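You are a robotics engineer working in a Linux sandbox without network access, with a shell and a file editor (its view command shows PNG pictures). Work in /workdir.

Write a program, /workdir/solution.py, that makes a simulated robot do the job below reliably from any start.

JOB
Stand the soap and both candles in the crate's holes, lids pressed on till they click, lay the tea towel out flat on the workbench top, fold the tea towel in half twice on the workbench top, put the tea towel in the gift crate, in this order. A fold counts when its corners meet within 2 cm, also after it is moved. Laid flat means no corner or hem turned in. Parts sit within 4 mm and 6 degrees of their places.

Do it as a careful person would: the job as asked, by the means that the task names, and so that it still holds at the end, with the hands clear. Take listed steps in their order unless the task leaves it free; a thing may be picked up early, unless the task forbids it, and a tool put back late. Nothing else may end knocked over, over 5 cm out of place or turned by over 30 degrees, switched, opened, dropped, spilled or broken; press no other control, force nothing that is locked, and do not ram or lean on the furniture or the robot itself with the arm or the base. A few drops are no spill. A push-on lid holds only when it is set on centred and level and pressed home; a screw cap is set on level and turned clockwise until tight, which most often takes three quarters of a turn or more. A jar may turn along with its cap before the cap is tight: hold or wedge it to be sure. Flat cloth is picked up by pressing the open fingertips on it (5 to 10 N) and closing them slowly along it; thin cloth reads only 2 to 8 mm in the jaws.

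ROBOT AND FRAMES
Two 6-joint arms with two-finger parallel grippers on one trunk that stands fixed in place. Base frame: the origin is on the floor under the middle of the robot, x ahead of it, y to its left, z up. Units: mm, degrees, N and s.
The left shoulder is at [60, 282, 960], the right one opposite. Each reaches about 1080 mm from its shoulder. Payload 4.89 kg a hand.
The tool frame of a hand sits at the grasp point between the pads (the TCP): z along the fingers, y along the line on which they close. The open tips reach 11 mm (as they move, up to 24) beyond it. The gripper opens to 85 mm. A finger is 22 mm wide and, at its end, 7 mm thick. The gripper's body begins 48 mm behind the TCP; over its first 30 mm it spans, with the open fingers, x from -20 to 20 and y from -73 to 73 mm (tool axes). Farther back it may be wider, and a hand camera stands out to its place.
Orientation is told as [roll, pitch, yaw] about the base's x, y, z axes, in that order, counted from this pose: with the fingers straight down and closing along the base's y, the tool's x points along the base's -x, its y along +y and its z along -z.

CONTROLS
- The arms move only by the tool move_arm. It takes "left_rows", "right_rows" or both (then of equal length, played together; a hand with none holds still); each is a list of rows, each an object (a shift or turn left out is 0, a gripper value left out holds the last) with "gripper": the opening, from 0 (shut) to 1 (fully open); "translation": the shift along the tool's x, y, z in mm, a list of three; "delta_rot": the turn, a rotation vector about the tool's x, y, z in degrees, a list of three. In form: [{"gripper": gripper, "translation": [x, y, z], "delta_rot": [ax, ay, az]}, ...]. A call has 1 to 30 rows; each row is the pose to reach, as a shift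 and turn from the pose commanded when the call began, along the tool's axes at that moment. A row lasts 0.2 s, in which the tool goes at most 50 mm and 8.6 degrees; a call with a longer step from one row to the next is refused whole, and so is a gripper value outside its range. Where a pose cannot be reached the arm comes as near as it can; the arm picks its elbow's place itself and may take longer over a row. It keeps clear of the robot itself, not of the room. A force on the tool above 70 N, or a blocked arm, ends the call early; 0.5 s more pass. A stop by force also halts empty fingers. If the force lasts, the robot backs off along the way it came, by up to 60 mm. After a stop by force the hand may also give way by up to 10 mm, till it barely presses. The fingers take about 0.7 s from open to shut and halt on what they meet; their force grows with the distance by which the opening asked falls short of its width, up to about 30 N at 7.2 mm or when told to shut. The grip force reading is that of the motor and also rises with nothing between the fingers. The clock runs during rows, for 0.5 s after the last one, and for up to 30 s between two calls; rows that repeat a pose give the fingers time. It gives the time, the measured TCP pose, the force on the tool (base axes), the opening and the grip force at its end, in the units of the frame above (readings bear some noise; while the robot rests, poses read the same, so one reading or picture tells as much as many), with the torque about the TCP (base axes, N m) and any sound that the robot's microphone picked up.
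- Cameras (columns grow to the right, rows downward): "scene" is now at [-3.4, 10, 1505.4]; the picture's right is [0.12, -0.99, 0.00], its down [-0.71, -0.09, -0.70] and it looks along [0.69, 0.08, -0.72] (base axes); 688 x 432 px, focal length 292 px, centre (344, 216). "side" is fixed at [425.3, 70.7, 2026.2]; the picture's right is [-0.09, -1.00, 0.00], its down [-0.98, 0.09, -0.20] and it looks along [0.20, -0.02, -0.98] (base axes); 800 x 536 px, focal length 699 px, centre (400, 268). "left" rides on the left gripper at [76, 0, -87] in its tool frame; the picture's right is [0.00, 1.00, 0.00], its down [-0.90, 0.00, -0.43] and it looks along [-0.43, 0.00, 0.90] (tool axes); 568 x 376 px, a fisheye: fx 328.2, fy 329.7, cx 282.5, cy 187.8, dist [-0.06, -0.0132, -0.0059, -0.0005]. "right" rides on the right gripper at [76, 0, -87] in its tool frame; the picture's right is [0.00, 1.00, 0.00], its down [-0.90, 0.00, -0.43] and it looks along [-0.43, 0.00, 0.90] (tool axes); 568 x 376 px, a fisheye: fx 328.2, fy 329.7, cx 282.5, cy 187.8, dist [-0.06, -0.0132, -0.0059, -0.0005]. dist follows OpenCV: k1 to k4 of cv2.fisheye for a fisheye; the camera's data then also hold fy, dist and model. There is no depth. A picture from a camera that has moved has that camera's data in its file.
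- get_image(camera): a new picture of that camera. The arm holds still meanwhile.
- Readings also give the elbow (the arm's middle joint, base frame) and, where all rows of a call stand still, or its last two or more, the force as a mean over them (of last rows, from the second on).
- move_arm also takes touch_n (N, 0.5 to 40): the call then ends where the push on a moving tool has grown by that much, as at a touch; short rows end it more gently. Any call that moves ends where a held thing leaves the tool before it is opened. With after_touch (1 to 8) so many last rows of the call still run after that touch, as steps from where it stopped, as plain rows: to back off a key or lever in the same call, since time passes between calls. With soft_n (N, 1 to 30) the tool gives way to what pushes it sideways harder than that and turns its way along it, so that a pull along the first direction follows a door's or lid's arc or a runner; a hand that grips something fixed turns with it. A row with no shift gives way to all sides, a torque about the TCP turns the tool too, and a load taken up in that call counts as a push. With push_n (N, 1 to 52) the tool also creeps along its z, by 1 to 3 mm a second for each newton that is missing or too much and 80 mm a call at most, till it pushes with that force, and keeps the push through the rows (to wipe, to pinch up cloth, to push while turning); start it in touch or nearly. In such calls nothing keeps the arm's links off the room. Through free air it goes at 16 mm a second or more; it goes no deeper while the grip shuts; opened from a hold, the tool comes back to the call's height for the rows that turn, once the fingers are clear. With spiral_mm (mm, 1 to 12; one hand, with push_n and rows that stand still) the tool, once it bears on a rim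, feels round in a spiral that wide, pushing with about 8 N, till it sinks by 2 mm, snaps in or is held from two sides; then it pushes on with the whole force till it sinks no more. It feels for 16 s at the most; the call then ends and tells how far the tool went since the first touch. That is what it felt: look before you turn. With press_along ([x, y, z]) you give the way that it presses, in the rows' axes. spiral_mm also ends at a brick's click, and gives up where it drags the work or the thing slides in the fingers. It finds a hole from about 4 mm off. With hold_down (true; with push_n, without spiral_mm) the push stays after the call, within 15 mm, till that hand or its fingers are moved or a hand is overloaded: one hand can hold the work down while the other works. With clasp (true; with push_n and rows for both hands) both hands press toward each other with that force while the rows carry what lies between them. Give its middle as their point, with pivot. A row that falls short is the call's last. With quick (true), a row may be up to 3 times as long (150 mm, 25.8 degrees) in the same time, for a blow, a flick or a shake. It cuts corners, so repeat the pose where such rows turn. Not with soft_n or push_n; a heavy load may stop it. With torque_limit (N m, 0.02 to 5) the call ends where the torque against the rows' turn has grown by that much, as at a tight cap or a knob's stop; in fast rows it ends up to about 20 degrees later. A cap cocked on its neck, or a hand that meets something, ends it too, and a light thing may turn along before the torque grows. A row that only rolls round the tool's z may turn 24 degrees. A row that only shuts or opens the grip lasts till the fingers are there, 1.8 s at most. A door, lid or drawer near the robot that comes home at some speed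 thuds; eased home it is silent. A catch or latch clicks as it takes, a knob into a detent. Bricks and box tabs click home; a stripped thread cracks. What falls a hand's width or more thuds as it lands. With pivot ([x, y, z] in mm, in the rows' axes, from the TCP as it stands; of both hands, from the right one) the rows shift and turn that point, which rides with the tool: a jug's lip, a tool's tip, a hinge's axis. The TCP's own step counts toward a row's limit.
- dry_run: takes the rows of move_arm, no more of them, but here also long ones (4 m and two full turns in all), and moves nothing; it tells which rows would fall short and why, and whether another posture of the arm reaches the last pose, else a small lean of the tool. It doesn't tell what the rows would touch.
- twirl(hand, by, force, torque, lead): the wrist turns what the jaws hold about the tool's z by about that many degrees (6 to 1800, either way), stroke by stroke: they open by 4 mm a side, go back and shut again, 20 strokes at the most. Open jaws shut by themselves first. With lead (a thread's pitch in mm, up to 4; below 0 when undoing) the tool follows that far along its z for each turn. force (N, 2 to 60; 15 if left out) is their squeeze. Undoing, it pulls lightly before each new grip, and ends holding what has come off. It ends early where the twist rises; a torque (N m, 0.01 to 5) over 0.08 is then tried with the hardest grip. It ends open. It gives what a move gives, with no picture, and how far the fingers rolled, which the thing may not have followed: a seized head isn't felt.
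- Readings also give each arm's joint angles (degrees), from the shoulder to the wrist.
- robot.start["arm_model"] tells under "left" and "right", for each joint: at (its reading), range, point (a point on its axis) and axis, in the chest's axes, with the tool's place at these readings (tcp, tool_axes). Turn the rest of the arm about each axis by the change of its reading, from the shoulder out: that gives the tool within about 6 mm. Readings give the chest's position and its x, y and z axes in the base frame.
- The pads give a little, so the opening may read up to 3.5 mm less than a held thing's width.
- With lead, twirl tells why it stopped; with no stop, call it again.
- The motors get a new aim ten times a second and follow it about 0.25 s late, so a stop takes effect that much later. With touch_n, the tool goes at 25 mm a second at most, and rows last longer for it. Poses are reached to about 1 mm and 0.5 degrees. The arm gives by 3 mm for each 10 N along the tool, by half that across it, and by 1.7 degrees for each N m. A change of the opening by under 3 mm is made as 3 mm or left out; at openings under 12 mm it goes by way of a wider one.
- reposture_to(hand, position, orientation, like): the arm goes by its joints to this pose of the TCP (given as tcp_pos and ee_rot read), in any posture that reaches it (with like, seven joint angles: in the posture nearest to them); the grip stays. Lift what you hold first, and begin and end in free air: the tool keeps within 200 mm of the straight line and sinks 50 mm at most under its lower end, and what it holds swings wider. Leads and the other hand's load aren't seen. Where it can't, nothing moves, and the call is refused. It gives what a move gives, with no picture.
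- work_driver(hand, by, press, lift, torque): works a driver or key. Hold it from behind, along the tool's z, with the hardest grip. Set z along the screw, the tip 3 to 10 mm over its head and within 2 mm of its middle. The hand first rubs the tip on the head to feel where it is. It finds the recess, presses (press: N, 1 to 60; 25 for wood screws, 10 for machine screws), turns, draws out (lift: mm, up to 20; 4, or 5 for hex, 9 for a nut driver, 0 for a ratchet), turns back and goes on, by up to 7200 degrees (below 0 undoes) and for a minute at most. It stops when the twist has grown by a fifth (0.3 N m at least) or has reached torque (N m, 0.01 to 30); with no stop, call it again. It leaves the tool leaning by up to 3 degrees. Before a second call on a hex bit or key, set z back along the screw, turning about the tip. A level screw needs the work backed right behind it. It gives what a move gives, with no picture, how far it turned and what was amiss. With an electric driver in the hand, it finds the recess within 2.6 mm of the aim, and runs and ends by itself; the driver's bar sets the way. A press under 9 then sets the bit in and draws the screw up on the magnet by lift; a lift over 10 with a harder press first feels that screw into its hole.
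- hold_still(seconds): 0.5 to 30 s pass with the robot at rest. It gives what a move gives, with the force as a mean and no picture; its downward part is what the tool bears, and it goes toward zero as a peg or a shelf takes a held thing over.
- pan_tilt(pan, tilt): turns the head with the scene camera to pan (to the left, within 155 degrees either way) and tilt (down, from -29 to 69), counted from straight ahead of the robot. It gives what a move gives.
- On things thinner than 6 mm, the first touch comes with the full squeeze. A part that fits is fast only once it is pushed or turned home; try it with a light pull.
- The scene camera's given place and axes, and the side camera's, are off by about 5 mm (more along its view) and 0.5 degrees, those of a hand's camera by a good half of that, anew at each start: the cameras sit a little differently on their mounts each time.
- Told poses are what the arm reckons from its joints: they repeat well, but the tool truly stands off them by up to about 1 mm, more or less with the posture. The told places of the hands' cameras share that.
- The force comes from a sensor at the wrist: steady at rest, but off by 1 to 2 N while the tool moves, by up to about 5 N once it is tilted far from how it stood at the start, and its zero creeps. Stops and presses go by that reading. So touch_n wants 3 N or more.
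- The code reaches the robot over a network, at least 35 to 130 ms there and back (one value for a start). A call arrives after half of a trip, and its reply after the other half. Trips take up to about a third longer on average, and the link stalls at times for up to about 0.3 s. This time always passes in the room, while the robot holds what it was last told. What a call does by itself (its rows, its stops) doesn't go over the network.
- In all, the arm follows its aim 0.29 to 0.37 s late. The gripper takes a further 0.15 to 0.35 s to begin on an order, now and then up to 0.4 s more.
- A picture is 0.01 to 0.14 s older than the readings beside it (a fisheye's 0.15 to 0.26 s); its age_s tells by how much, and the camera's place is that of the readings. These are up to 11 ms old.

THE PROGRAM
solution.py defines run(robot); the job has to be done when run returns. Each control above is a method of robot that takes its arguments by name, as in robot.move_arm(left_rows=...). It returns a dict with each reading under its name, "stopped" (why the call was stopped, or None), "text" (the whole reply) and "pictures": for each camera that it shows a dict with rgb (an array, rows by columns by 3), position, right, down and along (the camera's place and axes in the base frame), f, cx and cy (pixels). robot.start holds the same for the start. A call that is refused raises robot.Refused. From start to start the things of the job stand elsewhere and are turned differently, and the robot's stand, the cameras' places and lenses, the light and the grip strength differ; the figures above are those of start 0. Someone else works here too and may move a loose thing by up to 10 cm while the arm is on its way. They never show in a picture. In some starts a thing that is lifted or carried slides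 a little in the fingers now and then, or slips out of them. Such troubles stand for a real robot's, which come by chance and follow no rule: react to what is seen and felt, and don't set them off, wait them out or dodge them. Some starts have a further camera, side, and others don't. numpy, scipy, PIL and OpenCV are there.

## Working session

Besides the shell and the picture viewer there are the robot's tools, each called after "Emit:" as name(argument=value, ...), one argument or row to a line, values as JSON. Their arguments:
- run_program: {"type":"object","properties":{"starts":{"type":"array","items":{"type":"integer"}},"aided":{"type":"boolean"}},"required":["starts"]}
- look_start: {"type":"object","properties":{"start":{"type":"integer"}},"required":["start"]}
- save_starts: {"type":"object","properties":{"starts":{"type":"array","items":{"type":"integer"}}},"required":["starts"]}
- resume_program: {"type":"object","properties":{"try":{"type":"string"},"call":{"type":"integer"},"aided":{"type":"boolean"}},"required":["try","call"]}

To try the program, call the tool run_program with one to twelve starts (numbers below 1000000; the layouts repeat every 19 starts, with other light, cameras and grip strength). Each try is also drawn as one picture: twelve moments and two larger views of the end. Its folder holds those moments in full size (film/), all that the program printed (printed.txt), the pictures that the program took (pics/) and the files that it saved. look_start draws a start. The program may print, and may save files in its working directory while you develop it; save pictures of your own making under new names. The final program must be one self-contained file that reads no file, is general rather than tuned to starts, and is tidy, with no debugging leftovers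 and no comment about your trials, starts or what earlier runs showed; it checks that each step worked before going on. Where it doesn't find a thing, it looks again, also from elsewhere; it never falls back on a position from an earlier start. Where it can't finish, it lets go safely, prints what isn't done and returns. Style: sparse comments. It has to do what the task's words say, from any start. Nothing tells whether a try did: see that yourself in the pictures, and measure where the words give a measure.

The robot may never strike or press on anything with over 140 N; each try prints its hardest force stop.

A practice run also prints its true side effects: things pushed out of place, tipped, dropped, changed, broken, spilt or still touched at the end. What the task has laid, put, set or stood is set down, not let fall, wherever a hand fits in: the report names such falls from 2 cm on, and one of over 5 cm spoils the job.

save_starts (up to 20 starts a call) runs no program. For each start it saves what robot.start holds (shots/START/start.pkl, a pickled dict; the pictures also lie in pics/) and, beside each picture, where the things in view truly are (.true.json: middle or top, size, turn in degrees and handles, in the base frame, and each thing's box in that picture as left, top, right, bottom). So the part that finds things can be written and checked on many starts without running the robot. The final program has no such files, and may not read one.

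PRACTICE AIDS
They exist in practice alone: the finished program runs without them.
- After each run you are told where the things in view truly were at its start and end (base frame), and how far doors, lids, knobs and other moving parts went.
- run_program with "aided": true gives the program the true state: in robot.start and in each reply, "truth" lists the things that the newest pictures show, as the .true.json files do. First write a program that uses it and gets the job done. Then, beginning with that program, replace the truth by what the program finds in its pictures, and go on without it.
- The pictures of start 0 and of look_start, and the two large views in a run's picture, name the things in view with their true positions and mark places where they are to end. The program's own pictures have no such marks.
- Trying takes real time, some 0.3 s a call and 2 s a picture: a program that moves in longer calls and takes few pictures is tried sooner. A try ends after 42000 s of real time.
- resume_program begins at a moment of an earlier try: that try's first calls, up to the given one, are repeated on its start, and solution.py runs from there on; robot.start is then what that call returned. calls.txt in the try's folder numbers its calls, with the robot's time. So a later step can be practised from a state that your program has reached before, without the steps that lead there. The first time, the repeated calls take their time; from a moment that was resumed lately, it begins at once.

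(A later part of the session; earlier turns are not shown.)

```bash
cd /workdir; cat src/f_cloth.py; cat src/g_towel.py
```

```text
# ---------------------------------------------------------------- seeing the towel

TOWEL_LONG, TOWEL_SHORT = 478.0, 326.0
STRIPES = (17.5, 31.5)


class Corner:
    """A point of the outline; at a true corner, hem and edge lead along the short and the long side."""

    def __init__(self, tip, inward, hem=None, edge=None, runs=(0.0, 0.0)):
        self.tip, self.inward, self.hem, self.edge = tip, inward, hem, edge
        self.hem_run, self.edge_run = runs
        self.true = hem is not None

    def pinches(self):
        """The ways to pinch it, the better one first: the spot, where the cloth leads from it, and the opening."""
        across = [(self.tip + 38 * self.inward, self.inward, 55.0)]
        return [(self.tip + 18 * self.edge + 31 * self.hem, self.edge, 42.0)] + across if self.true else across


class Cloth:
    """The towel as one picture shows it on the bench."""

    def __init__(self, shot, bench):
        self.extent = (bench.front - 30, bench.right - 20), (bench.back, bench.left - 180), bench.top + 1
        view = self.view = TopView(shot, *self.extent)
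        lean = (shot.origin[0] - view.x) / (shot.origin[2] - view.z)
        past_ledge = view.x + np.maximum(85 * lean, 115 * lean)
        self.seen = (view.seen & (view.x > bench.front + 5) & (view.y > bench.right + 4)
                     & (past_ledge < bench.ledge - 3) & (view.x < bench.back - 35))
        logs = view.logs(0.9)
        r, g, b = np.moveaxis(logs, -1, 0)
        self.light = logs.mean(2)
        self.mask = self.segment(g - b, r - g)
        self.found = self.mask is not None
        self.outline, self.corners = np.zeros((0, 2)), []
        if not self.found:
            return
        self.red = (r - g) - np.median((r - g)[self.mask])
        self.area = float((self.mask & self.seen).sum())
        self.points = view.place(np.argwhere(self.mask)[::7])
        self.middle = self.points.mean(0)
        contour = max(cv2.findContours(self.mask.astype(np.uint8), cv2.RETR_EXTERNAL, cv2.CHAIN_APPROX_NONE)[0],
                      key=len)[:, 0, ::-1]
        self.trace(view.place(contour))
        self.corners = self.find_corners()

    def segment(self, yellow, red):
        """The towel is less yellow than the wood. The hands' cameras know it by its red print, the head's by its size."""
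        if self.seen.sum() < 3000:
            return None
        lit = opened(self.seen & (self.light > np.median(self.light[self.seen]) - 0.9), 1)
        smooth = cv2.medianBlur(yellow, 5)
        ink = cv2.morphologyEx(np.where(lit, red - yellow, np.float32(9)), cv2.MORPH_TOPHAT, disc(12))
        printed = opened(~grown(~lit, 2) & (ink > 0.2), 1)
        if self.view.shot.hand is None:
            printed |= opened(lit & (smooth < np.percentile(smooth[lit], 8)), 4)
        if printed.sum() < 100:
            return None
        beside = lit & grown(printed, 4)
        tan = smooth - local_mean(smooth, beside, 40)
        pale = opened(lit & (tan < 0.025), 2)
        seeds = 1 * ndimage.binary_propagation(pale & beside, mask=pale) + 2 * opened(lit & (tan > 0.17), 1)
        relief = np.where(lit, 60 + 400 * tan.clip(-0.1, 0.4), 255).astype(np.uint8)
        mask = lit & (cv2.watershed(np.dstack([relief] * 3), np.where(lit, seeds, 3).astype(np.int32)) == 1)
        for _ in range(2):
            core, wood = opened(mask, 3), lit & ~grown(opened(mask, 2), 4)
            if not core.any() or not wood.any():
                return None
            mask = lit & (yellow < 0.5 * (local_mean(yellow, core, 20) + local_mean(yellow, wood, 14)))
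        mask = opened(closed(mask | printed, 2), 1)
        labels, _ = ndimage.label(mask | closed(opened(mask, 3), 24) & ~self.seen)
        mask = ndimage.binary_fill_holes(labels == np.argmax(np.bincount(labels[printed])))
        return mask if mask.sum() > 1500 else None

    def trace(self, contour):
        """Keeps the outline with a point every millimetre, and which of it is really seen."""
        smooth = ndimage.gaussian_filter1d(contour, 1.0, axis=0, mode="wrap")
        loop = np.vstack([smooth, smooth[:1]])
        run = np.concatenate([[0], np.cumsum(np.linalg.norm(np.diff(loop, axis=0), axis=1))])
        self.outline = np.column_stack([np.interp(np.arange(0, run[-1], 1.0), run, loop[:, k]) for k in (0, 1)])
        self.real = self.view.sample(grown(~self.seen, 2), self.outline) < 0.5

    def covers(self, xy):
        return self.view.sample(self.mask, xy) > 0.5

    def along(self, i, first, last):
        return (i + np.arange(first, last, 1 if last > first else -1)) % len(self.outline)

    def straight_run(self, i, way):
        """How far the outline goes on from its point i without a kink or bend."""
        path = self.outline[self.along(i, way * 6, way * min(640, len(self.outline) // 2))]
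        if len(path) < 40:
            return 0.0
        steps = path[24:] - path[:-24]
        course = np.unwrap(np.arctan2(steps[:, 1], steps[:, 0]))
        kink = np.concatenate([np.zeros(min(16, len(course))), abs(course[16:] - course[:-16])])
        bad = (abs(course - np.median(course[:40])) > 0.5) | (kink > 0.33)
        return dist(self.outline[i], path[(np.argmax(bad) if bad.any() else len(course) - 1) + 16])

    def stripe_score(self, tip, hem, edge):
        across = normal(hem) * np.sign(normal(hem) @ edge)
        offsets = np.arange(0, 46.0)
        skew = edge / max(edge @ across, 0.5)
        grid = tip + offsets[:, None, None] * skew + np.arange(5, 26.0, 2)[None, :, None] * hem
        profile = self.view.sample(np.where(self.mask, self.red, 0), grid).mean(1)
        best = 0.0
        for shift in np.arange(-4, 4.1, 1.0):
            for scale in (0.85, 1.0, 1.12):
                first, second, between, rim = np.interp(
                    shift + scale * np.array([*STRIPES, np.mean(STRIPES), 8.0]), offsets, profile)
                best = max(best, min(first, second) - max(between, rim))
        return best

    def find_corners(self):
        p = self.outline
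        if len(p) < 150:
            return []
        a, b = np.roll(p, 20, 0) - p, np.roll(p, -20, 0) - p
        angle = np.degrees(abs(np.arctan2(a[:, 0] * b[:, 1] - a[:, 1] * b[:, 0], (a * b).sum(1))))
        angle[~self.covers(p + 0.3 * (a + b))] = 180
        corners = []
        for i in np.flatnonzero((angle < 125) & (angle == ndimage.minimum_filter1d(angle, 41, mode="wrap"))):
            if not self.real[self.along(i, -26, 26)].all():
                continue
            sides = []
            for way in (1, -1):
                run = self.straight_run(i, way)
                middle, d = fit_line(p[self.along(i, way * 6, way * int(np.clip(run - 15, 28, 60)))])
                sides.append((middle, d * np.sign(d @ (middle - p[i])), run))
            (m1, d1, run1), (m2, d2, run2) = sides
            corner = Corner(p[i], unit(d1 + d2))
            if abs(d1 @ d2) < 0.45 and dist(crossing(m1, d1, m2, d2), p[i]) < 8:
                tip = crossing(m1, d1, m2, d2)
                one, two = self.stripe_score(tip, d1, d2), self.stripe_score(tip, d2, d1)
                if max(one, two) > 0.08:
                    corner = (Corner(tip, unit(d1 + d2), d1, d2, (run1, run2)) if one > two
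                              else Corner(tip, unit(d1 + d2), d2, d1, (run2, run1)))
            corners.append(corner)
        return corners

    def end_toward(self, way, within=15):
        """The corner, or else the point of the outline, that lies farthest in a direction."""
        tip = self.outline[np.argmax(np.where(self.real, self.outline @ way, -1e9))]
        return self.corner_near(tip, within)

    def corner_near(self, xy, within):
        """The nearest true corner, or else the nearest point of the outline."""
        near = [c for c in self.corners if c.true and dist(c.tip, xy) < within]
        tip = self.outline[np.argmin(np.linalg.norm(self.outline - xy, axis=1))]
        return min(near, key=lambda c: dist(c.tip, xy), default=self.rim_at(tip))

    def rim_at(self, tip):
        return Corner(tip, unit((self.points[np.linalg.norm(self.points - tip, axis=1) < 55] - tip).sum(0)))

    def edges_in(self, shot):
        """For the points of the outline that a later picture shows, whether there is still an edge."""
        view = TopView(shot, *self.extent)
        logs = view.logs(1.5)
        out = normal((np.roll(self.outline, 5, 0) - np.roll(self.outline, -5, 0)).T).T
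        out *= 1 if self.covers(self.outline - out).mean() > 0.5 else -1
        pairs = np.array([self.outline - out, self.outline + out])
        lit = view.seen & (logs[..., 1] > np.median(logs[..., 1][view.seen]) - 0.9)
        inside, outside = view.sample(logs[..., 1] - logs[..., 2], pairs)
        return (outside > inside + 0.07)[self.real & (view.sample(lit, pairs) > 0.99).all(0) & (pairs[1, :, 0] > view.low[0] + 33)]

    def reaches_back(self, x, y, width):
        """Whether its back edge runs level and beyond x, wherever it is seen over that width about y."""
        rows = abs(self.view.x[:, 0] - x - 7) < 45
        clear = self.seen & (self.light > np.median(self.light[self.mask]) - 1.0)
        beyond = self.mask[rows][:, clear[rows].all(0) & (abs(self.view.y[0] - y) < width / 2)].sum(0) - 38
        LOG("open", len(beyond), np.percentile(beyond, [3, 97]) if len(beyond) else 0)
        return len(beyond) > 150 and max(0, np.percentile(beyond, 97) - 35) <= np.percentile(beyond, 3)

    def tips(self, y):
        """Where it reaches farthest to the front, on either side of y."""
        rim = self.outline[self.real]
        return {hand: rim[np.argmin(rim[:, 0] + 1000 * (SIDE[hand] * (rim[:, 1] - y) < 50))] for hand in HANDS}

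    def upper_tip(self, tips):
        """Of two overlapping halves, the upper one's edge runs on past their notch as a faint dark line."""
        right, left = tips["right"], tips["left"]
        rim = self.outline[(self.outline[:, 1] >= right[1]) & (self.outline[:, 1] <= left[1])
                           & (self.outline[:, 0] < max(right[0], left[0]) + 120)]
        notch = max(rim, key=lambda p: (p - right) @ normal(right - left), default=right)
        dark = cv2.morphologyEx(self.view.logs(1.0)[..., 0], cv2.MORPH_BLACKHAT, disc(5)).clip(0, 0.06)
        dark[grown(self.red > 0.1, 2) | grown(~(self.mask & self.seen), 4)] = 0

        def score(tip):
            ways = [heading(bearing(notch - tip) + turn) for turn in range(-14, 15, 2)]
            lines = [notch + off * normal(way) + np.arange(10, 150, 2)[:, None] * way for way in ways for off in range(-8, 9, 2)]
            return self.view.sample(dark, lines).mean(1).max() - 1e-4 * tip[0]

        return max(HANDS, key=lambda hand: score(tips[hand]))


class Frame:
    """The four straight sides that fit a cloth's outline; corners run front right, back right, back left, front left."""

    def __init__(self, cloth):
        self.cloth = cloth
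        seen = cloth.outline[cloth.real if cloth.real.sum() > 100 else slice(None)]
        corners = cv2.boxPoints(cv2.minAreaRect(cloth.outline.astype(np.float32))).astype(float)
        corners = np.array(sorted(corners, key=lambda c: bearing(c - corners.mean(0))))
        for reach in (22, 9, 4):
            lines = []
            for a, b in zip(corners, np.roll(corners, -1, 0)):
                way = unit(b - a)
                near = seen[(abs((seen - a) @ normal(way)) < reach) & (abs((seen - (a + b) / 2) @ way) < dist(a, b) / 2 - 12)]
                lines.append(fit_line(near) if len(near) > 0.3 * dist(a, b) + 2 else (a, way))
            corners = np.array([crossing(*lines[k - 1], *lines[k]) for k in range(4)])
        self.corners = corners
        self.sides = np.linalg.norm(np.roll(corners, -1, 0) - corners, axis=1)
        self.skew = abs(dist(corners[0], corners[2]) - dist(corners[1], corners[3]))
        polygon = corners.astype(np.float32)
        self.stray = max(abs(cv2.pointPolygonTest(polygon, (float(x), float(y)), True)) for x, y in seen[::2])
        self.blunt = max(np.linalg.norm(seen - corner, axis=1).min() for corner in corners)

    def middle(self, side):
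        """The middle of the right, back, left or front side."""
        return (self.corners[side] + self.corners[(side + 1) % 4]) / 2

    def shows(self, folds):
        """Whether this is the towel folded that often, with no hem or corner turned in or standing out."""
        deep, wide, under, over, ragged = ((TOWEL_SHORT, TOWEL_LONG, 9, 13, 7.5), (TOWEL_SHORT, TOWEL_LONG / 2, 12, 16, 16),
                                           (TOWEL_SHORT / 2, TOWEL_LONG / 2, 22, 28, 22))[folds]
        error = self.sides - [deep, wide, deep, wide]
        LOG("frame", self.corners[0] - [self.cloth.view.low[0] + 30, self.cloth.view.low[1] + 20], self.sides, "skew", self.skew, "stray", self.stray, "blunt", self.blunt)
        return -under < error.min() and error.max() < over and max(self.stray, self.blunt, self.skew / 2.5) < ragged


def hanging_end(shot, bench, grip):
    """The lowest point of the towel that hangs from a grip, seen against the wardrobe and the bench."""
    x, z = np.meshgrid(grip[0] + np.arange(-140, 140, 2.0), np.arange(bench.top + 6, grip[2] - 150, 2.0))
    points = np.dstack([x, np.full_like(x, grip[1]), z])
    uv = shot.pixels(points).astype(np.float32)
    ray = points - shot.origin
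    reach = np.minimum((bench.right - 25 - grip[1]) / ray[..., 1], (bench.top - z) / np.minimum(ray[..., 2], -1e-6))
    behind = x + reach * ray[..., 0]
    seen = ((cv2.remap(shot.clear().astype(np.uint8), uv, None, cv2.INTER_NEAREST) > 0)
            & (behind > bench.front) & (behind < bench.ledge))
    _, g, b = np.moveaxis(np.log(cv2.blur(cv2.remap(shot.rgb, uv, None, cv2.INTER_LINEAR), (3, 3)) + 6.0), -1, 0)
    if seen.sum() < 3000:
        return None
    white, wood = np.percentile((g - b)[seen], [1.5, 70])
    labels, count = ndimage.label(opened(seen & (g - b < white + 0.45 * (wood - white)), 1))
    if not count or wood - white < 0.12:
        return None
    towel = points[labels == 1 + np.argmax(np.bincount(labels.ravel())[1:])]
    return towel[np.argmin(towel[:, 2])]


# ---------------------------------------------------------------- handling the towel

class ClothHands:
    """Pinches up the towel, carries it and sets it down."""

    def __init__(self, arms, packer):
        self.arms, self.packer, self.bench = arms, packer, arms.bench
        self.held = {}

    def left_end(self):
        return min(self.packer.crate.rim()[0][:, 1].min(), self.bench.right + 700)

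    def cloth_in(self, shot):
        if shot is None:
            return None
        rim = self.packer.crate.box((0, 0), (160, 160), 0).rim(40)[0]
        shot.hide([at(xy, z) for xy in rim for z in (BENCH_TOP, Crate.RIM + 5)])
        for part in self.packer.packed():
            shot.hide(part.hull())
        cloth = Cloth(shot, self.bench)
        return cloth if cloth.found else None

    def see(self, hand, xy, away, yaw=0.0, spread=45):
        return self.cloth_in(self.arms.look(hand, at(xy, self.bench.top), away, yaw, spread, gap=0.0))
< truncated lines 277-361 >
...30, 60):
            paths = {hand: np.array([[tips_on(at(xy - [0, SIDE[hand] * inward], self.bench.top + z), each, 0.0) for each in r]
                                     for xy, z in ((start, 50), (start, 0), (end, 0), (end, 50))])
                     for hand, (start, end) in strokes.items()}
            fitting = {hand: np.flatnonzero(np.min([self.arms.room(hand, p, r) for p in path], axis=0) > 10)[:25]
                       for hand, path in paths.items()}
            for picks in sorted(itertools.product(*fitting.values()), key=sum):
                steps = [{hand: (paths[hand][i, k], r[k], 0.0) for hand, k in zip(strokes, picks)} for i in range(4)]
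                if min(map(self.arms.clearance, steps)) > 10:
                    return steps
        raise Trouble("there is no room to smooth the towel")

    def wipe(self, strokes, force=5.0):
        """Sets the fingertips on the cloth and draws it along."""
        arms = self.arms
        above, start, end, _ = self.touch_poses(strokes)
        arms.travel(above, settle=2)
        arms.move({hand: (p + 5 * UP, r) for hand, (p, r, _) in start.items()}, step=15)
        arms.fingers({hand: [0.0] * 5 for hand in strokes}, push_n=force)
        rows = arms.plan([{hand: (arms.pos(hand) + end[hand][0] - start[hand][0], arms.rot(hand)) for hand in strokes}], 6)
        arms.play(rows + rows[-1:] * 2, push_n=force)
        LOG("wiped", [(arms.pos(h) - end[h][0]).round(1).tolist() for h in strokes], [arms.force(h).round().tolist() for h in strokes])
        arms.move({hand: (arms.pos(hand) + 45 * UP, arms.rot(hand)) for hand in strokes}, step=15)

    def grip(self, hand):
        return self.arms.pos(hand) + GRIP * self.arms.rot(hand)[:, 2]

    def holding(self, hand, point, inward, dip):
        """The pose that has the pinch at a point, with the held corner's cloth leading inward and dipping."""
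        r = turned(at(normal(heading(inward)), 0), dip) @ tool(inward + self.held[hand])
        return np.asarray(point, float) - GRIP * r[:, 2], r

    def carry(self, waypoints, step=25.0, free_end=True, settle=0):
        arms = self.arms
        rows = arms.bend(arms.plan(waypoints, step, 7.0), free_end)
        if rows is None:
            raise Trouble("there is no room to carry the towel")
        rows = arms.plan(rows, 1.5 * step, 8.0)
        stopped = arms.play(rows + rows[-1:] * settle)
        if stopped:
            raise Trouble(stopped)
        self.check_holds()

    def both(self, x, y, height, span):
        """Both pinches in a line, with its middle at y."""
        return {hand: self.holding(hand, [x, y + SIDE[hand] * span / 2, self.bench.top + height], -SIDE[hand] * 90, 10)
                for hand in HANDS}

    def shake(self, times):
        poses = {hand: self.arms.pose(hand) for hand in self.held}
        rows = [{hand: (p + lift * UP, r) for hand, (p, r) in poses.items()} for lift in [40, -40] * times + [0] * 5]
        if self.arms.is_clear(rows, 8.0):
            self.arms.play(rows, quick=True)
        self.check_holds()

    def put_down(self, *hands):
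        """Lowers what the hands hold onto the bench, well away from its front edge, and lets go."""
        arms, bench = self.arms, self.bench
        for hand in hands:
            if arms.gap(hand) < 1.0 and hand in self.held:
                self.let_go(hand)
        hands = [hand for hand in hands if hand in self.held]
        if not hands:
            return
        grips = {hand: self.grip(hand) for hand in hands}
        if max(grip[2] for grip in grips.values()) > bench.top + 30:
            spots = {hand: [np.clip(grip[0], bench.front + 220, bench.front + 290),
                            np.clip(grip[1], bench.right + 100, self.left_end() - 50)] for hand, grip in grips.items()}
            for high in (True, False):
                with contextlib.suppress(Trouble):
                    self.carry([{hand: (at(spots[hand], z) - GRIP * r[:, 2], r) for hand in hands
                                 for z, r in [(grips[hand][2], arms.rot(hand)) if high else
                                              (bench.top + 20, stood_up(arms.rot(hand)))]}])
        self.let_go(*hands)

    def let_go(self, *hands):
        self.arms.fingers({hand: [15.0, 30.0, 45.0, 45.0] for hand in hands})
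        for hand in hands:
            self.held.pop(hand, None)
            self.arms.rise(hand, 80, 20)


class Spreader(ClothHands):
    """Lays the towel out flat, to the right of the crate."""

    afresh = again = 0

    def take_any(self, cloth, attempt):
        """Gets the right hand on a true corner, or else on some end; draws the heap out if it lies too near the side."""
        corners = sorted((c for c in cloth.corners if c.true), key=lambda c: c.tip[0])
        if attempt % 3 < 2 and corners and self.take("right", corners[attempt % 3 % len(corners)], 90):
            return True
        rim = cloth.outline[cloth.real][::30]
        spots = [cloth.rim_at(tip) for tip in rim[np.argsort(-rim @ heading(90 + 25 * (attempt % 3)))][:8]]
        if cloth.middle[1] > self.bench.right + 200:
            return any(self.take("right", spot, 90) for spot in spots)
        for hand, spot in ((hand, spot) for hand in ("right", "left") for spot in spots):
            self.packer.park(OTHER[hand])
            if self.take(hand, spot, 90):
                r = self.arms.rot(hand)
                self.carry([{hand: (at(xy, self.bench.top + z) - GRIP * r[:, 2], r)} for xy, z in (
                    (self.grip(hand), 25), ([self.bench.front + 220, self.bench.right + 430], 25))], 20)
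                self.let_go(hand)
                break
        return False

    def hang(self):
        """Hangs the towel from the right hand; gives how far it hangs down."""
        arms, bench = self.arms, self.bench
        arms.rise("right", 50, 20)
        top = np.array([bench.front + 175, bench.right + 330, bench.top + 570])
        half = at((self.grip("right") + top) / 2, bench.top + 240)
        self.carry([{"right": self.holding("right", point, 90, 40)} for point in (half, top)], 30)
        self.shake(3)
        for yaw, pitch in ((-88, 52), (-80, 52), (-88, 40), (-75, 40)):
            r = tool(yaw, pitch)
            p = at(top[:2] - 370 * heading(yaw), bench.top + 270) - r @ CAMERA_AT
            if arms.clearance({"left": (p, r)}) > 15 and arms.route({"left": (p, r)}) is not None:
                arms.travel({"left": (p, r, FULL_GAP)}, settle=4)
                end = hanging_end(arms.shot("left"), bench, top)
                TW(arms, "hang")
                LOG("end", None if end is None else end - [bench.front, bench.right, bench.top])
                self.packer.park("left")
                self.check_holds()
                if end is not None:
                    return top[2] - end[2]
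        return TOWEL_LONG

    def trail(self, length):
        """Drags the hanging towel's lowest corner over the bench, so that it comes to lie open."""
        bench = self.bench
        x, y = bench.front + 175, self.left_end() - 80
        self.carry([{"right": self.holding("right", [x, y, bench.top + length + 40], 90, 40)}], 20, settle=5)
        self.carry([{"right": self.holding("right", [x, to, bench.top + length - down], 90, 40)}
                    for to, down in ((y - 60, 20), (y - 150, 80), (y - 260, 110), (bench.right + 140, 115))], 22)
        TW(self.arms, "trail")
        return np.array([x, bench.right + 330])

    def take_diagonal(self):
        """From any hold of the right hand to a hand on each of two opposite corners."""
        for _ in range(3):
            length = self.hang()
            end = self.trail(length)
            hand = "left" if length > 455 else "right"
            if hand == "right":
                self.put_down("right")
            cloth = self.see(hand, end, 360)
            if cloth is None or not self.take(hand, cloth.end_toward(heading(90), 150), 60):
                raise Trouble("the towel's end was not found")
            if hand == "left":
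                return
        raise Trouble("no corner of the towel was caught")

    def stretch(self):
        """Lifts both held corners and draws them apart till the cloth stays taut; gives the span."""
        arms, bench = self.arms, self.bench
        span = np.clip(dist(*map(self.grip, HANDS)), 370, 410) - 20
        for hand in HANDS:
            if arms.pos(hand)[2] < bench.top + 60:
                arms.rise(hand, 40, 20)
        self.carry([self.both(bench.front + 170, bench.right + 200 + span / 2, 350, span)], settle=2)
        way, last = unit(self.grip("left") - self.grip("right")), 0.0
        for _ in range(4):
            p, r = arms.pose("left")
            taut = arms.move({"left": (p + (585 - dist(*map(self.grip, HANDS))) * way, r)}, step=4, touch_n=5)
            span = dist(*map(self.grip, HANDS))
            LOG("span", span, bool(taut), [arms.force(hand).round().tolist() for hand in HANDS], [arms.gap(h) for h in HANDS])
            if not taut:
                raise Trouble("the towel slipped out")
            arms.move({"left": (arms.pos("left") - 16 * way, r)})
            self.shake(2)
            if span < last + 8 or span > 520:
                break
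            last = span
        return span

    def change_corner(self, span):
        """Lays the doubled towel down, and moves one hand on to the corner of its upper half."""
        front, y = self.bench.front, self.left_end() - 29 - max(span, 480) / 2
        self.carry([self.both(front + x, y + aside, height, span - 18)
                    for x, aside, height in ((50, 60, 320), (60, 40, 240), (160, 0, 150), (300, 0, 60))], 22, settle=2)
        cloth = self.cloth_in(self.arms.shot("scene"))
        TW(self.arms, "laid")
        if cloth is None or not cloth.real.any():
            raise Trouble("the towel's corners were not seen")
        tips = cloth.tips(y)
        if dist(*tips.values()) > 390:
            raise Trouble("the towel shows a long edge")
        hand = cloth.upper_tip(tips)
        self.put_down(hand)
        cloth = self.see(hand, tips[hand] + [20, 0], 330)
        LOG("apex", hand, tips[hand] - [front, y])
        if cloth is None or not self.take(hand, cloth.corner_near(cloth.tips(y)[hand], 50)):
            raise Trouble("the towel's corner was not found")

    @staticmethod
    def long_edges(cloth):
        """The right and left corners of long edges that lie open across the bench, the front one first."""
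        true = sorted((c for c in cloth.corners if c.true), key=lambda c: c.tip[1])
        return sorted(((a, b) for a, b in itertools.combinations(true, 2) if 370 < dist(a.tip, b.tip) < TOWEL_LONG + 12
                       and min(a.edge @ unit(b.tip - a.tip), b.edge @ unit(a.tip - b.tip), a.hem @ b.hem,
                               unit(b.tip - a.tip)[1]) > 0.7), key=lambda pair: pair[0].tip[0])

    def take_long_edge(self, right, left):
        if max(right.tip[0], left.tip[0]) > self.bench.front + 290:
            spots = {hand: c.tip + 35 * c.edge + 100 * c.hem for hand, c in zip(HANDS, (left, right))}
            self.wipe({hand: (xy, xy - [75, 0]) for hand, xy in spots.items()})
            right, left = [(right, left), *self.long_edges(self.survey())][-1]
        if not (self.take("right", right, 15) and self.take("left", left, 15)):
            raise Trouble("there is no room to take the towel")

    def lay(self, span):
        """Draws the hanging towel toward the robot and down; if it lies open, lets its held edge hang over the front."""
        arms, front, y = self.arms, self.bench.front, self.left_end() - 300
        self.carry([self.both(front + 340, y, 325, span - 10)], 15, settle=5)
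        TW(arms, "before")
        self.carry([self.both(front + x, y, height, span - 8) for x, height in ((295, 280), (190, 165), (80, 50))], 20, settle=2)
        cloth = self.cloth_in(arms.shot("scene"))
        TW(arms, "midlay")
        if cloth is None or not cloth.reaches_back(front + 278, y, span - 20):
            return False
        self.carry([self.both(front + x, y, height, span - 8) for x, height in ((20, 22), (-14, 10), (-36, 4))], 18, settle=2)
        arms.fingers({hand: [15.0, 30.0, 45.0, 45.0, 45.0] for hand in HANDS})
        self.held.clear()
        self.carry([{hand: (arms.pos(hand) + [-20, 0, 70], arms.rot(hand)) for hand in HANDS}], 20)
        return True

    def open_out(self):
        """From a hold of both hands, corner by corner till the towel can be laid open."""
        for last in (False, False, True):
            span = self.stretch()
            if 340 < span < 490 and self.lay(span):
                return
            if last or span < 340:
                raise Trouble("the hands are not on a long edge")
            self.change_corner(span)

    def draw_back(self, cloth):
        """Draws the open towel by its back corners till all of it lies on the bench."""
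        strokes = {}
        for hand in HANDS:
            end = cloth.end_toward(heading(45 * SIDE[hand]))
            half = cloth.outline[SIDE[hand] * (cloth.outline[:, 1] - cloth.middle[1]) > 100]
            start = end.tip + 32 * end.inward
            strokes[hand] = start, start + [self.bench.front + 342 - half[:, 0].max(initial=end.tip[0]), 4 * SIDE[hand]]
        LOG("draw back", *[np.array(s) - [self.bench.front, self.bench.right] for s in strokes.values()])
        self.wipe(strokes)

    def overhangs(self, cloth):
        """Whether the towel lies open with its front edge over that of the bench."""
        at_front = cloth.outline[cloth.outline[:, 0] < self.bench.front + 9]
        return len(at_front) > 30 and np.ptp(cloth.outline[:, 1]) > 340 and cloth.outline[:, 0].max() < self.bench.front + 350

    def spread(self):
        """Works on the towel till it is seen to lie flat; gives its frame."""
        for _ in range(12):
            cloth = self.survey()
            try:
                for _ in range(3):
                    if self.overhangs(cloth):
                        self.draw_back(cloth)
                        cloth = self.survey()
                frame = Frame(cloth)
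                if frame.shows(0):
                    return frame
                edges = self.long_edges(cloth) if cloth.area > 0.5 * TOWEL_LONG * TOWEL_SHORT else []
                if edges and self.again < 3:
                    self.again += 1
                    self.take_long_edge(*edges[(self.again - 1) % len(edges)])
                else:
                    self.afresh, self.again = self.afresh + 1, 0
                    if not self.take_any(cloth, self.afresh - 1):
                        continue
                    self.take_diagonal()
                self.open_out()
            except Trouble:
                TW(self.arms, "trouble")
                self.put_down(*self.held)
        raise Trouble("the towel could not be laid flat")
```

```bash
cd /workdir; cat src/a_geom.py src/b_motion.py; cat dev/exp_common.py
```

```text
import contextlib
import copy
import dataclasses
import itertools
import math

import cv2
import numpy as np
from scipy import ndimage, optimize
from scipy.spatial.transform import Rotation

HANDS = ("left", "right")
SIDE = {"left": 1.0, "right": -1.0}
OTHER = {"left": "right", "right": "left"}
UP = np.array([0.0, 0.0, 1.0])
FINGERS_DOWN = np.diag([-1.0, 1.0, -1.0])
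FULL_GAP = 85.0
GRIP = 20.0
BENCH_TOP = 740.0
CAMERA_AT = np.array([76.0, 0.0, -87.0])
CAMERA_AXIS = np.array([-0.4307, 0.0, 0.9025])


class Trouble(Exception):
    """A step did not work."""


def unit(v):
    v = np.asarray(v, float)
    return v / max(np.linalg.norm(v), 1e-9)


def dist(a, b):
    return float(np.linalg.norm(np.asarray(a, float) - np.asarray(b, float)))


def heading(deg):
    return np.array([math.cos(math.radians(deg)), math.sin(math.radians(deg))])


def bearing(v):
    return math.degrees(math.atan2(v[1], v[0]))


def wrap(deg, period=360.0):
    return (deg + period / 2) % period - period / 2


def normal(v):
    return np.array([-v[1], v[0]])


def at(xy, z):
    return np.array([xy[0], xy[1], z], float)


def turned(axis, deg):
    return Rotation.from_rotvec(unit(axis) * math.radians(deg)).as_matrix()


def tool(yaw=0.0, pitch=0.0, roll=0.0):
    """Fingers down; pitch swings them toward heading(yaw), roll to the left of it."""
    return Rotation.from_euler("ZYX", [yaw, -pitch, roll], degrees=True).as_matrix() @ FINGERS_DOWN


def stood_up(r):
    """The nearest turn of the hand with the fingers straight down."""
    axis = np.cross(r[:, 2], -UP)
    return turned(axis, math.degrees(math.atan2(np.linalg.norm(axis), -r[2, 2]))) @ r


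def angle_between(r0, r1):
    return math.degrees(math.acos(np.clip((np.trace(r0.T @ r1) - 1) / 2, -1, 1)))


def tip_reach(gap):
    """How far the fingertips stand beyond the TCP at an opening."""
    return 24.0 - 57.0 * (1 - math.sqrt(1 - (max(gap / 2 - 5.5, 0) / 57.0) ** 2))


def tips_on(point, r, gap):
    """The TCP at which the lowest edge of the fingertips lies on a point."""
    return np.asarray(point, float) - tip_reach(gap) * r[:, 2] + 11 * r[:, 0] * np.clip(r[2, 0] / 0.15, -1, 1)


# ---------------------------------------------------------------- arms

def arm_posture(hand, p, r):
    """For one or many poses: spheres that cover the arm, elbow up; the wrist's roll; whether it gets there."""
    s = SIDE[hand]
    x, y, z = np.moveaxis(r, -1, 0)
    wrist = p - 242.0 * z
    base = np.array([60.0, 420.0 * s, 960.0]) + 0 * wrist
    d = wrist - base
    rho = np.hypot(d[..., :1], d[..., 1:2])
    phi = np.arctan2(d[..., 1:2], d[..., :1]) + s * np.arcsin(134.5 / np.maximum(rho, 135))
    ahead = np.concatenate([np.cos(phi), np.sin(phi), 0 * phi], -1)
    out = s * np.cross(UP, ahead)
    link = s * np.cross(z, out)
    size = np.linalg.norm(link, axis=-1, keepdims=True)
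    link = link / np.maximum(size, 1e-6)
    knuckle = wrist - 100.0 * link
    run, rise = ((knuckle - base) * ahead).sum(-1, keepdims=True), (knuckle - base)[..., 2:]
    c = (run ** 2 + rise ** 2 - 425.0 ** 2 - 392.2 ** 2) / (2 * 425.0 * 392.2)
    lift = np.arctan2(rise, run) + np.arctan2(392.2 * np.sqrt(np.maximum(1 - c ** 2, 0)), 425.0 + 392.2 * c)
    elbow = base + 425.0 * (np.cos(lift) * ahead + np.sin(lift) * UP)
    spin = np.degrees(np.arctan2((np.cross(x, link) * z).sum(-1), -(link * x).sum(-1)))
    links = [(base - 138 * out, elbow - 138 * out, 62, 9), (elbow - 158 * out, elbow - 7 * out, 65, 4),
             (elbow - 7 * out, knuckle + 127 * out, 45, 14), (knuckle + 148 * out, knuckle, 53, 6),
             (knuckle - 15 * link, wrist, 48, 5), (wrist - 15 * z, p - 130 * z, 46, 5),
             (p - 92 * z - 40 * y, p - 92 * z + 40 * y, 32, 5), (p - 62 * z - 52 * y, p - 62 * z + 52 * y, 21, 8),
             (p - 108 * z + 40 * x, p - 100 * z + 84 * x, 25, 4)]
    centres = np.concatenate([np.linspace(a, b, n, axis=-2) for a, b, _, n in links], -2)
    radii = np.concatenate([np.full(n, float(radius)) for _, _, radius, n in links])
    reached = ((rho > 170) & (size > 0.25) & (c > -0.9) & (c < 0.95))[..., 0] & (abs(spin) < 168)
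    return centres, radii, spin, reached


def apart(centres, radii, others):
    """Least distance between two arms, from the middle of the forearms on."""
    centres, radii, others = centres[..., 19:, :], radii[19:], others[19:]
    squares = ((centres ** 2).sum(-1)[..., None] + (others ** 2).sum(-1) - 2 * centres @ others.T).clip(0)
    return (np.sqrt(squares) - radii[:, None] - radii).min((-1, -2)) - 15


class Bench:
    """The workbench and the furniture around it, as boxes along the base's axes."""

    DEPTH, WIDTH = 459.0, 1180.0

    def __init__(self, front, right, top):
        self.front, self.right, self.top = front, right, top
        self.back, self.left = front + self.DEPTH, right + self.WIDTH
        self.ledge = front + 368
        f, r, l, z = front, right, self.left, top
        self.boxes = np.array([
            [f - 8, r - 10, z - 40, f + 600, l + 10, z],
            [f - 54, r - 900, 0, f + 600, r - 25, 2200],
            [f - 85, r - 900, 0, f, r - 150, 2200],
            [f - 50, l + 12, 0, f + 600, l + 130, 2400],
            [f + 368, r + 125, z, f + 600, l - 125, z + 115],
            [f + 390, r, z, f + 600, l, z + 230],
            [f + 420, r, z, f + 600, l, 2400],
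            [f + 288, r + 80, z + 505, f + 600, l - 80, z + 900]])
        self.loose = []

    def gap(self, centres, radii):
        squares = np.inf
        for box in self.boxes:
            outside = np.maximum(np.maximum(box[:3] - centres, centres - box[3:]), 0)
            squares = np.minimum(squares, np.einsum("...i,...i", outside, outside))
        gaps = np.sqrt(squares)
        low = centres[..., 2] < self.top + 180
        for solid in self.loose if low.any() else ():
            gaps[low] = np.minimum(gaps[low], solid.gap(centres[low]))
        return (gaps - radii).min(-1)


class Arms:
    """Moves the hands to poses in the base frame and keeps the arms off the furniture."""

    def __init__(self, robot):
        self.robot = robot
        self.state = robot.start
        self.bench = None
        self.mounts = {}
        self.clicks = 0

    def call(self, name, **arguments):
        try:
            self.state = getattr(self.robot, name)(**arguments)
        except self.robot.Refused as refusal:
            raise Trouble(f"{name} was refused: {refusal}") from refusal
        self.clicks += any(sound in str(self.state.get("heard")) for sound in ("snap", "click"))
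        return self.state

    def pos(self, hand):
        return np.array(self.state[hand + "_tcp_pos"], float)

    def rot(self, hand):
        return Rotation.from_euler("xyz", self.state[hand + "_ee_rot"], degrees=True).as_matrix() @ FINGERS_DOWN

    def pose(self, hand):
        return self.pos(hand), self.rot(hand)

    def gap(self, hand):
        return float(self.state[hand + "_finger_gap"])

    def force(self, hand):
        return np.array(self.state[hand + "_wrist_force"], float)

    def room(self, hand, p, r, other=None):
        """For one or many poses: the arm's distance from the furniture, and from the other arm at its pose."""
        centres, radii, _, reached = arm_posture(hand, p, r)
        least = self.bench.gap(centres, radii)
        if other is not None:
            least = np.minimum(least, apart(centres, radii, arm_posture(OTHER[hand], *other[:2])[0]))
        return np.where(reached, least, -1000.0)

    def clearance(self, poses):
        return min(float(self.room(hand, np.asarray(p, float), r, poses.get(OTHER[hand], self.pose(OTHER[hand]))))
                   for hand, (p, r, *_) in poses.items())

    def plan(self, waypoints, step=45.0, swing=8.0, start=None):
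        """Rows of poses through waypoints, each a dict of hand: (position, rotation[, gap])."""
        hands = {hand for w in waypoints for hand in w}
        now = {hand: (start[hand][:2] if start and hand in start else self.pose(hand)) for hand in hands}
        rows = []
        for w in waypoints:
            legs = {}
            for hand in hands:
                p0, r0 = now[hand]
                p1, r1, *gap = w.get(hand, now[hand])
                legs[hand] = (p0, np.asarray(p1, float), r0, *self.swing_and_spin(hand, p0, r0, p1, r1), gap)
                now[hand] = (np.asarray(p1, float), r1)
            n = max(max(dist(p0, p1) / step, math.hypot(np.linalg.norm(lean), spin) / swing)
                    for p0, p1, _, lean, spin, _ in legs.values())
            n = max(1, math.ceil(n))
            for f in np.arange(1, n + 1) / n:
                rows.append({hand: (p0 + f * (p1 - p0),
                                    Rotation.from_rotvec(f * lean, degrees=True).as_matrix() @ r0
                                    @ turned(UP, f * spin), *gap)
                             for hand, (p0, p1, r0, lean, spin, gap) in legs.items()})
        return rows

    @staticmethod
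    def swing_and_spin(hand, p0, r0, p1, r1):
        """Splits a turn into a lean of the fingers and a roll that stays in the wrist's range."""
        axis = np.cross(r0[:, 2], r1[:, 2])
        lean = unit(axis) * math.degrees(math.atan2(np.linalg.norm(axis), r0[:, 2] @ r1[:, 2]))
        rest = (Rotation.from_rotvec(lean, degrees=True).as_matrix() @ r0).T @ r1
        spin = math.degrees(math.atan2(rest[1, 0], rest[0, 0]))
        needed = arm_posture(hand, np.asarray(p1, float), r1)[2] - arm_posture(hand, p0, r0)[2]
        return lean, spin + 360 * round((needed - spin) / 360)

    def bend(self, rows, free_end=False):
        """Leans and turns the hands about their fingertips, as little as keeps the arms clear; None if nothing does."""
        start = {hand: self.pose(hand) for hand in rows[0]}
        rows = [dict(row) for row in (start, *rows) for _ in range(2)]
        for hand in sorted(start, reverse=True):
            others = [self.pose(OTHER[hand]) if len(start) == 1 else row["right"] if hand == "left" else None
                      for row in rows]
            least = min(11.0, self.clearance({hand: start[hand]}) - 1)
            if not free_end:
                least = min(least, max(self.room(hand, *rows[-1][hand][:2], others[-1]) - 1, 0.0))
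            for beam in (100, 900):
                path = self.lean_along(hand, [row[hand] for row in rows], others, least, beam, free_end)
                if path:
                    break
            else:
                return None
            for row, pose in zip(rows, path):
                row[hand] = (*pose, *row[hand][2:])
        return [row for last, row in zip([start, *rows], rows)
                if any(dist(last[hand][0], row[hand][0]) + angle_between(last[hand][1], row[hand][1]) > 0.1
                       for hand in row)] or rows[-1:]

    def lean_along(self, hand, poses, others, least, beam, free_end):
        """The cheapest walk over a lattice of leans and turns, a step at the most from pose to pose."""
        shape, spacing = (15, 15, 7), np.array([8.0, 8.0, 15.0])
        cells = np.indices(shape).reshape(3, -1).T - np.array(shape) // 2
        turns = (Rotation.from_rotvec(cells * spacing * [1, 1, 0], degrees=True)
                 * Rotation.from_rotvec(cells * spacing * [0, 0, 1], degrees=True)).as_matrix()
        effort = np.linalg.norm(cells * spacing, axis=1)
        change = 14.0 * abs(np.indices((3, 3, 3)) - 1).sum(0)

        def leaned(pose, k):
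            r = turns[k] @ pose[1]
            return pose[0] + GRIP * (pose[1][:, 2] - r[..., 2]), r

        totals = [np.where(effort == 0, 0.0, 1e9)]
        for pose, other in zip(poses, others):
            cost = effort + ndimage.grey_erosion(totals[-1].reshape(shape), structure=-change, mode="nearest").ravel()
            tried = np.argsort(cost)[:min(beam, (cost < 1e9).sum())]
            room = self.room(hand, *leaned(pose, tried), other)
            if not (room >= least).any():
                return None
            totals.append(np.full(len(cells), 1e9))
            totals[-1][tried] = np.where(room >= least, cost[tried] + 3 * (25 - room.clip(0, 25)), 1e9)
        k = np.argmin(totals[-1] if free_end else effort)
        if totals[-1][k] >= 1e9:
            return None
        path = []
        for pose, total in zip(poses[::-1], totals[-2::-1]):
            path.append(leaned(pose, k))
            steps = abs(cells - cells[k])
            k = np.argmin(np.where(steps.max(1) <= 1, total + 14.0 * steps.sum(1), np.inf))
        return path[::-1]

    def play(self, rows, **options):
        """Plays rows of poses; returns why they were stopped, if they were."""
        for first in range(0, len(rows), 30):
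            arguments = {}
            for hand in rows[0]:
                p0, r0 = self.pose(hand)
                arguments[hand + "_rows"] = []
                for row in rows[first:first + 30]:
                    p, r, *gap = row[hand]
                    entry = {"translation": (r0.T @ (p - p0)).tolist(),
                             "delta_rot": Rotation.from_matrix(r0.T @ r).as_rotvec(degrees=True).tolist()}
                    if gap:
                        entry["gripper"] = min(1.0, gap[0] / FULL_GAP)
                    arguments[hand + "_rows"].append(entry)
            stopped = self.call("move_arm", **arguments, **options)["stopped"]
            if stopped:
                return stopped
            last = rows[first:first + 30][-1]
            if "push_n" not in options and any(dist(self.pos(hand), pose[0]) > 15 for hand, pose in last.items()):
                LOG("SHORT", [(self.pos(hand) - pose[0]).round().tolist() for hand, pose in last.items()], self.state["text"][-300:].replace("\n", " "))
                return "the arm fell short"
        return None

    def is_clear(self, rows, margin):
        ends = [self.clearance(poses) for poses in ({hand: self.pose(hand) for hand in rows[0]}, rows[-1])]
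        least = min(margin, ends[0] - 1, max(ends[1] - 1, 0.0))
        return all(self.clearance(row) >= least for row in rows)

    def move(self, *waypoints, step=45.0, swing=8.0, settle=0, **options):
        rows = self.plan(waypoints, step, swing)
        if not self.is_clear(rows, 2.0):
            raise Trouble("the way is not clear")
        return self.play(rows + rows[-1:] * settle, **options)

    def route(self, goal, step=45.0):
        """Rows through free air to the poses, if need be by way of the open space over the bench's front."""
        bench = self.bench
        detours = [[]]
        for back, height, upright in ((130, 200, False), (130, 260, True), (20, 300, True), (-90, 330, True)):
            legs = []
            for poses in ({hand: self.pose(hand) for hand in goal}, goal):
                legs.append({hand: ([min(p[0], bench.front + back), max(p[1], bench.right + 130) if upright else p[1],
                                     max(p[2], bench.top + height)], stood_up(r) if upright else r)
                             for hand, (p, r, *_) in poses.items()})
            detours += [legs[:1], legs[1:], legs]
        for margin in (16.0, 9.0):
            for detour in detours:
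                rows = self.plan([*detour, goal], step)
                if self.is_clear(rows, margin):
                    return rows
        for detour in detours[0], detours[3]:
            rows = self.bend(self.plan([*detour, goal], step)) if self.clearance(goal) > 0 else None
            if rows is not None:
                return self.plan(rows, step)
        return None

    def travel(self, goal, step=45.0, settle=0):
        rows = self.route(goal, step)
        if rows is None:
            raise Trouble("no clear way was found")
        stopped = self.play(rows + rows[-1:] * settle)
        if stopped:
            raise Trouble(stopped)

    def lower(self, hand, by, touch, step=4.0, **options):
        """Straight down, till the hand meets something; tells whether it did."""
        p, r = self.pose(hand)
        return self.play(self.plan([{hand: (p - by * UP, r)}], step), touch_n=touch, **options) is not None

    def press(self, hand, force, rows=6, **options):
        self.call("move_arm", **{hand + "_rows": [{}] * rows}, push_n=force,
                  press_along=(self.rot(hand).T @ -UP).tolist(), **options)

    def rise(self, hand, by, step=30.0):
        """Up, and toward the robot where the ledge is in the way."""
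        p, r = self.pose(hand)
        for back in (0.0, 0.3, 0.7):
            rows = self.plan([{hand: (p + [-back * by, 0, by], r)}], step)
            if self.is_clear(rows, 2.0) and self.clearance(rows[-1]) > 0:
                return self.play(rows)
        return self.play(self.plan([{hand: (p - by * r[:, 2], r)}], step))

    def fingers(self, gaps, **options):
        """Plays finger openings, a list for each hand, with the hands where they are."""
        return self.call("move_arm", **{hand + "_rows": [{"gripper": min(1.0, float(g) / FULL_GAP)} for g in gs]
                                        for hand, gs in gaps.items()}, **options)["stopped"]

    def shot(self, camera):
        data = self.robot.get_image(camera=camera)["pictures"][camera]
        return Shot(data, {hand: self.pose(hand) for hand in HANDS}, {hand: self.gap(hand) for hand in HANDS},
                    camera if camera in HANDS else None, self.mounts.get(camera))

    def look(self, hand, target, away, yaw=0.0, spread=45, gap=FULL_GAP, side=UP):
        """A picture of a point from that far away, from as nearly that side as the room allows."""
        sight = turned([0, 1, 0], 13 if gap < 40 else 0) @ CAMERA_AXIS
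        turns = [(tool(yaw + dy, pitch, roll), abs(dy)) for dy in range(-spread, spread + 1, 15)
                 for pitch in (-22, -11, -2, 8, 18, 28) for roll in (0, -12, 12, -24, 24, -36, 36)]
        turns.sort(key=lambda turn: math.degrees(math.acos(-0.999 * unit(side) @ turn[0] @ sight)) + 0.3 * turn[1])
        for r, _ in turns:
            p = np.asarray(target, float) - r @ (CAMERA_AT + away * sight)
            if self.clearance({hand: (p, r)}) > 16 and self.route({hand: (p, r)}) is not None:
                self.travel({hand: (p, r, gap)}, settle=3 if abs(gap - self.gap(hand)) < 5 else 5)
                return self.shot(hand)
        return None


import time
ARMS=[]
def LOG(*a):
    f=lambda v: np.round(v,1).tolist() if isinstance(v,(np.ndarray,float,np.floating)) else v
    print('%.0f'%ARMS[0].state.get('t',0),'c%d'%ARMS[0].n,*[f(v) for v in a],file=open('log.txt','a'))
_init=Trouble.__init__
def _logged(self,*a): _init(self,*a); LOG('TROUBLE',*a)
Trouble.__init__=_logged
class XArms(Arms):
    dt=0;n=0
    def __init__(self,robot): super().__init__(robot); ARMS.append(self)
    def call(self,name,**kw):
        t=time.time(); o=super().call(name,**kw); self.dt=time.time()-t
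        self.n=getattr(self,'n',0)+1
        return o
    def shot(self,camera):
        sh=super().shot(camera)
        self.n+=1; self.k=self.n
        import pickle
        pickle.dump((sh,getattr(self,'bench',None)),open('shot%03d.pkl'%self.k,'wb')) if 0 else pickle.dump(dict(sh=dict(sh.__dict__),bench=self.bench and (self.bench.front,self.bench.right)),open('shot%03d.pkl'%self.k,'wb'))
        return sh
    def show(s,tag,hs=HANDS):
        o=s.state
        print(tag,'t',o.get('t'),'real %.0f'%s.dt,('STOP '+o['stopped'][:70]) if o.get('stopped') else '',*[(h[0],o[h+'_tcp_pos'],o[h+'_wrist_force'],o[h+'_finger_gap']) for h in hs],flush=True)
    def tw(s,cam='scene',tag=''):
        o=s.robot.get_image(camera=cam)
        t=[t for t in o['truth'] if t['name']=='tea towel']
        if t: print('   towel',tag,str(t[0]['own_corners']).replace('.0',''),t[0]['lies_open'],t[0]['top_z'],flush=True)
        return np.array(t[0]['own_corners']) if t else None
def setup(robot):
    a=XArms(robot)
    T=robot.start.get('truth') or []
    if not any(t['name']=='workbench top' for t in T): T=robot.get_image(camera='scene')['truth']
    b=[t for t in T if t['name']=='workbench top'][0]
    a.bench=Bench(b['top'][0]-229.5,b['top'][1]-590,740.0)
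    a.truth=T
    return a
def lean_for(a,hand,p,yaws,pitches=(0,10,-10,20,-20,30,-30,40,-40,50),margin=15,alone=True):
    for pt in pitches:
        for y in yaws:
            if a.clearance({hand:(p,tool(y,pt))},alone)>margin: return y,pt
    raise Trouble('no lean %s %s %s'%(hand,p,yaws))
def tcp_for(xy,z,R,gap):
    """TCP so that the tips' lowest edge is at xy,z"""
    x=R[:,0]; e=-11*x*np.clip(x[2]/0.15,-1,1)
    return at(xy,z)-tip_reach(gap)*R[:,2]-e
def pinch(a,hand,xy,R,g=55,push=7,pics=True,n=8):
    p=tcp_for(xy,743,R,g)
    a.move({hand:(p+[0,0,60],R,g)})
    if pics: a.tw(hand)
    a.move({hand:(p,R,g)},step=20)
    a.fingers({hand:[g]*3+list(np.linspace(g,0,n+1)[1:])},push_n=push); a.show('pinched',[hand])
    if pics: a.tw(hand)
CAM_AT=np.array([76.0,0,-87]); CAM_AX=np.array([-0.4307,0,0.9025])
def look_pose(target,d,yaw,pitch):
    R=tool(yaw,pitch); return np.asarray(target,float)-R@(CAM_AT+d*CAM_AX),R
def thing(T,name): return [t for t in T if t['name']==name and 'centre' in t]
def TW(a,tag,cam='scene'):
    o=a.robot.get_image(camera=cam); a.n+=1
    cv2.imwrite('v%03d_%s.jpg'%(a.n,tag),o['pictures'][cam]['rgb'][:,:,::-1])
    t=[t for t in o.get('truth',[]) if t['name']=='tea towel']
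    B=a.bench
    if t: LOG('TW',tag,(np.array(t[0]['own_corners'])-[B.front,B.right,740]).round().astype(int).tolist(),t[0]['lies_open'],t[0]['top_z']-740)
    return np.array(t[0]['own_corners'])[:,:2] if t else None
def keep(a,P,**kw):
    import pickle
    return dict(bench=(float(a.bench.front),float(a.bench.right)),crate=np.round([*P.crate.xy,P.crate.yaw],1).tolist(),mounts={h:m.round(2).tolist() for h,m in a.mounts.items()},**kw)
def guarded(f):
    def run(robot):
        try: f(robot)
        except Exception as e:
            import traceback
            LOG('CRASH',repr(e)[:200],' '.join('%s:%d'%(q.name,q.lineno) for q in traceback.extract_tb(e.__traceback__)))
    return run
def restore(robot,st,n=0):
    a=XArms(robot); a.n=n; a.bench=Bench(*st['bench'],740.0); a.mounts={h:np.array(m) for h,m in st['mounts'].items()}
    P=Packer(a); P.crate=Crate(st['crate'][:2],st['crate'][2]); a.bench.loose=P.crate.walls()
    return a,P
```

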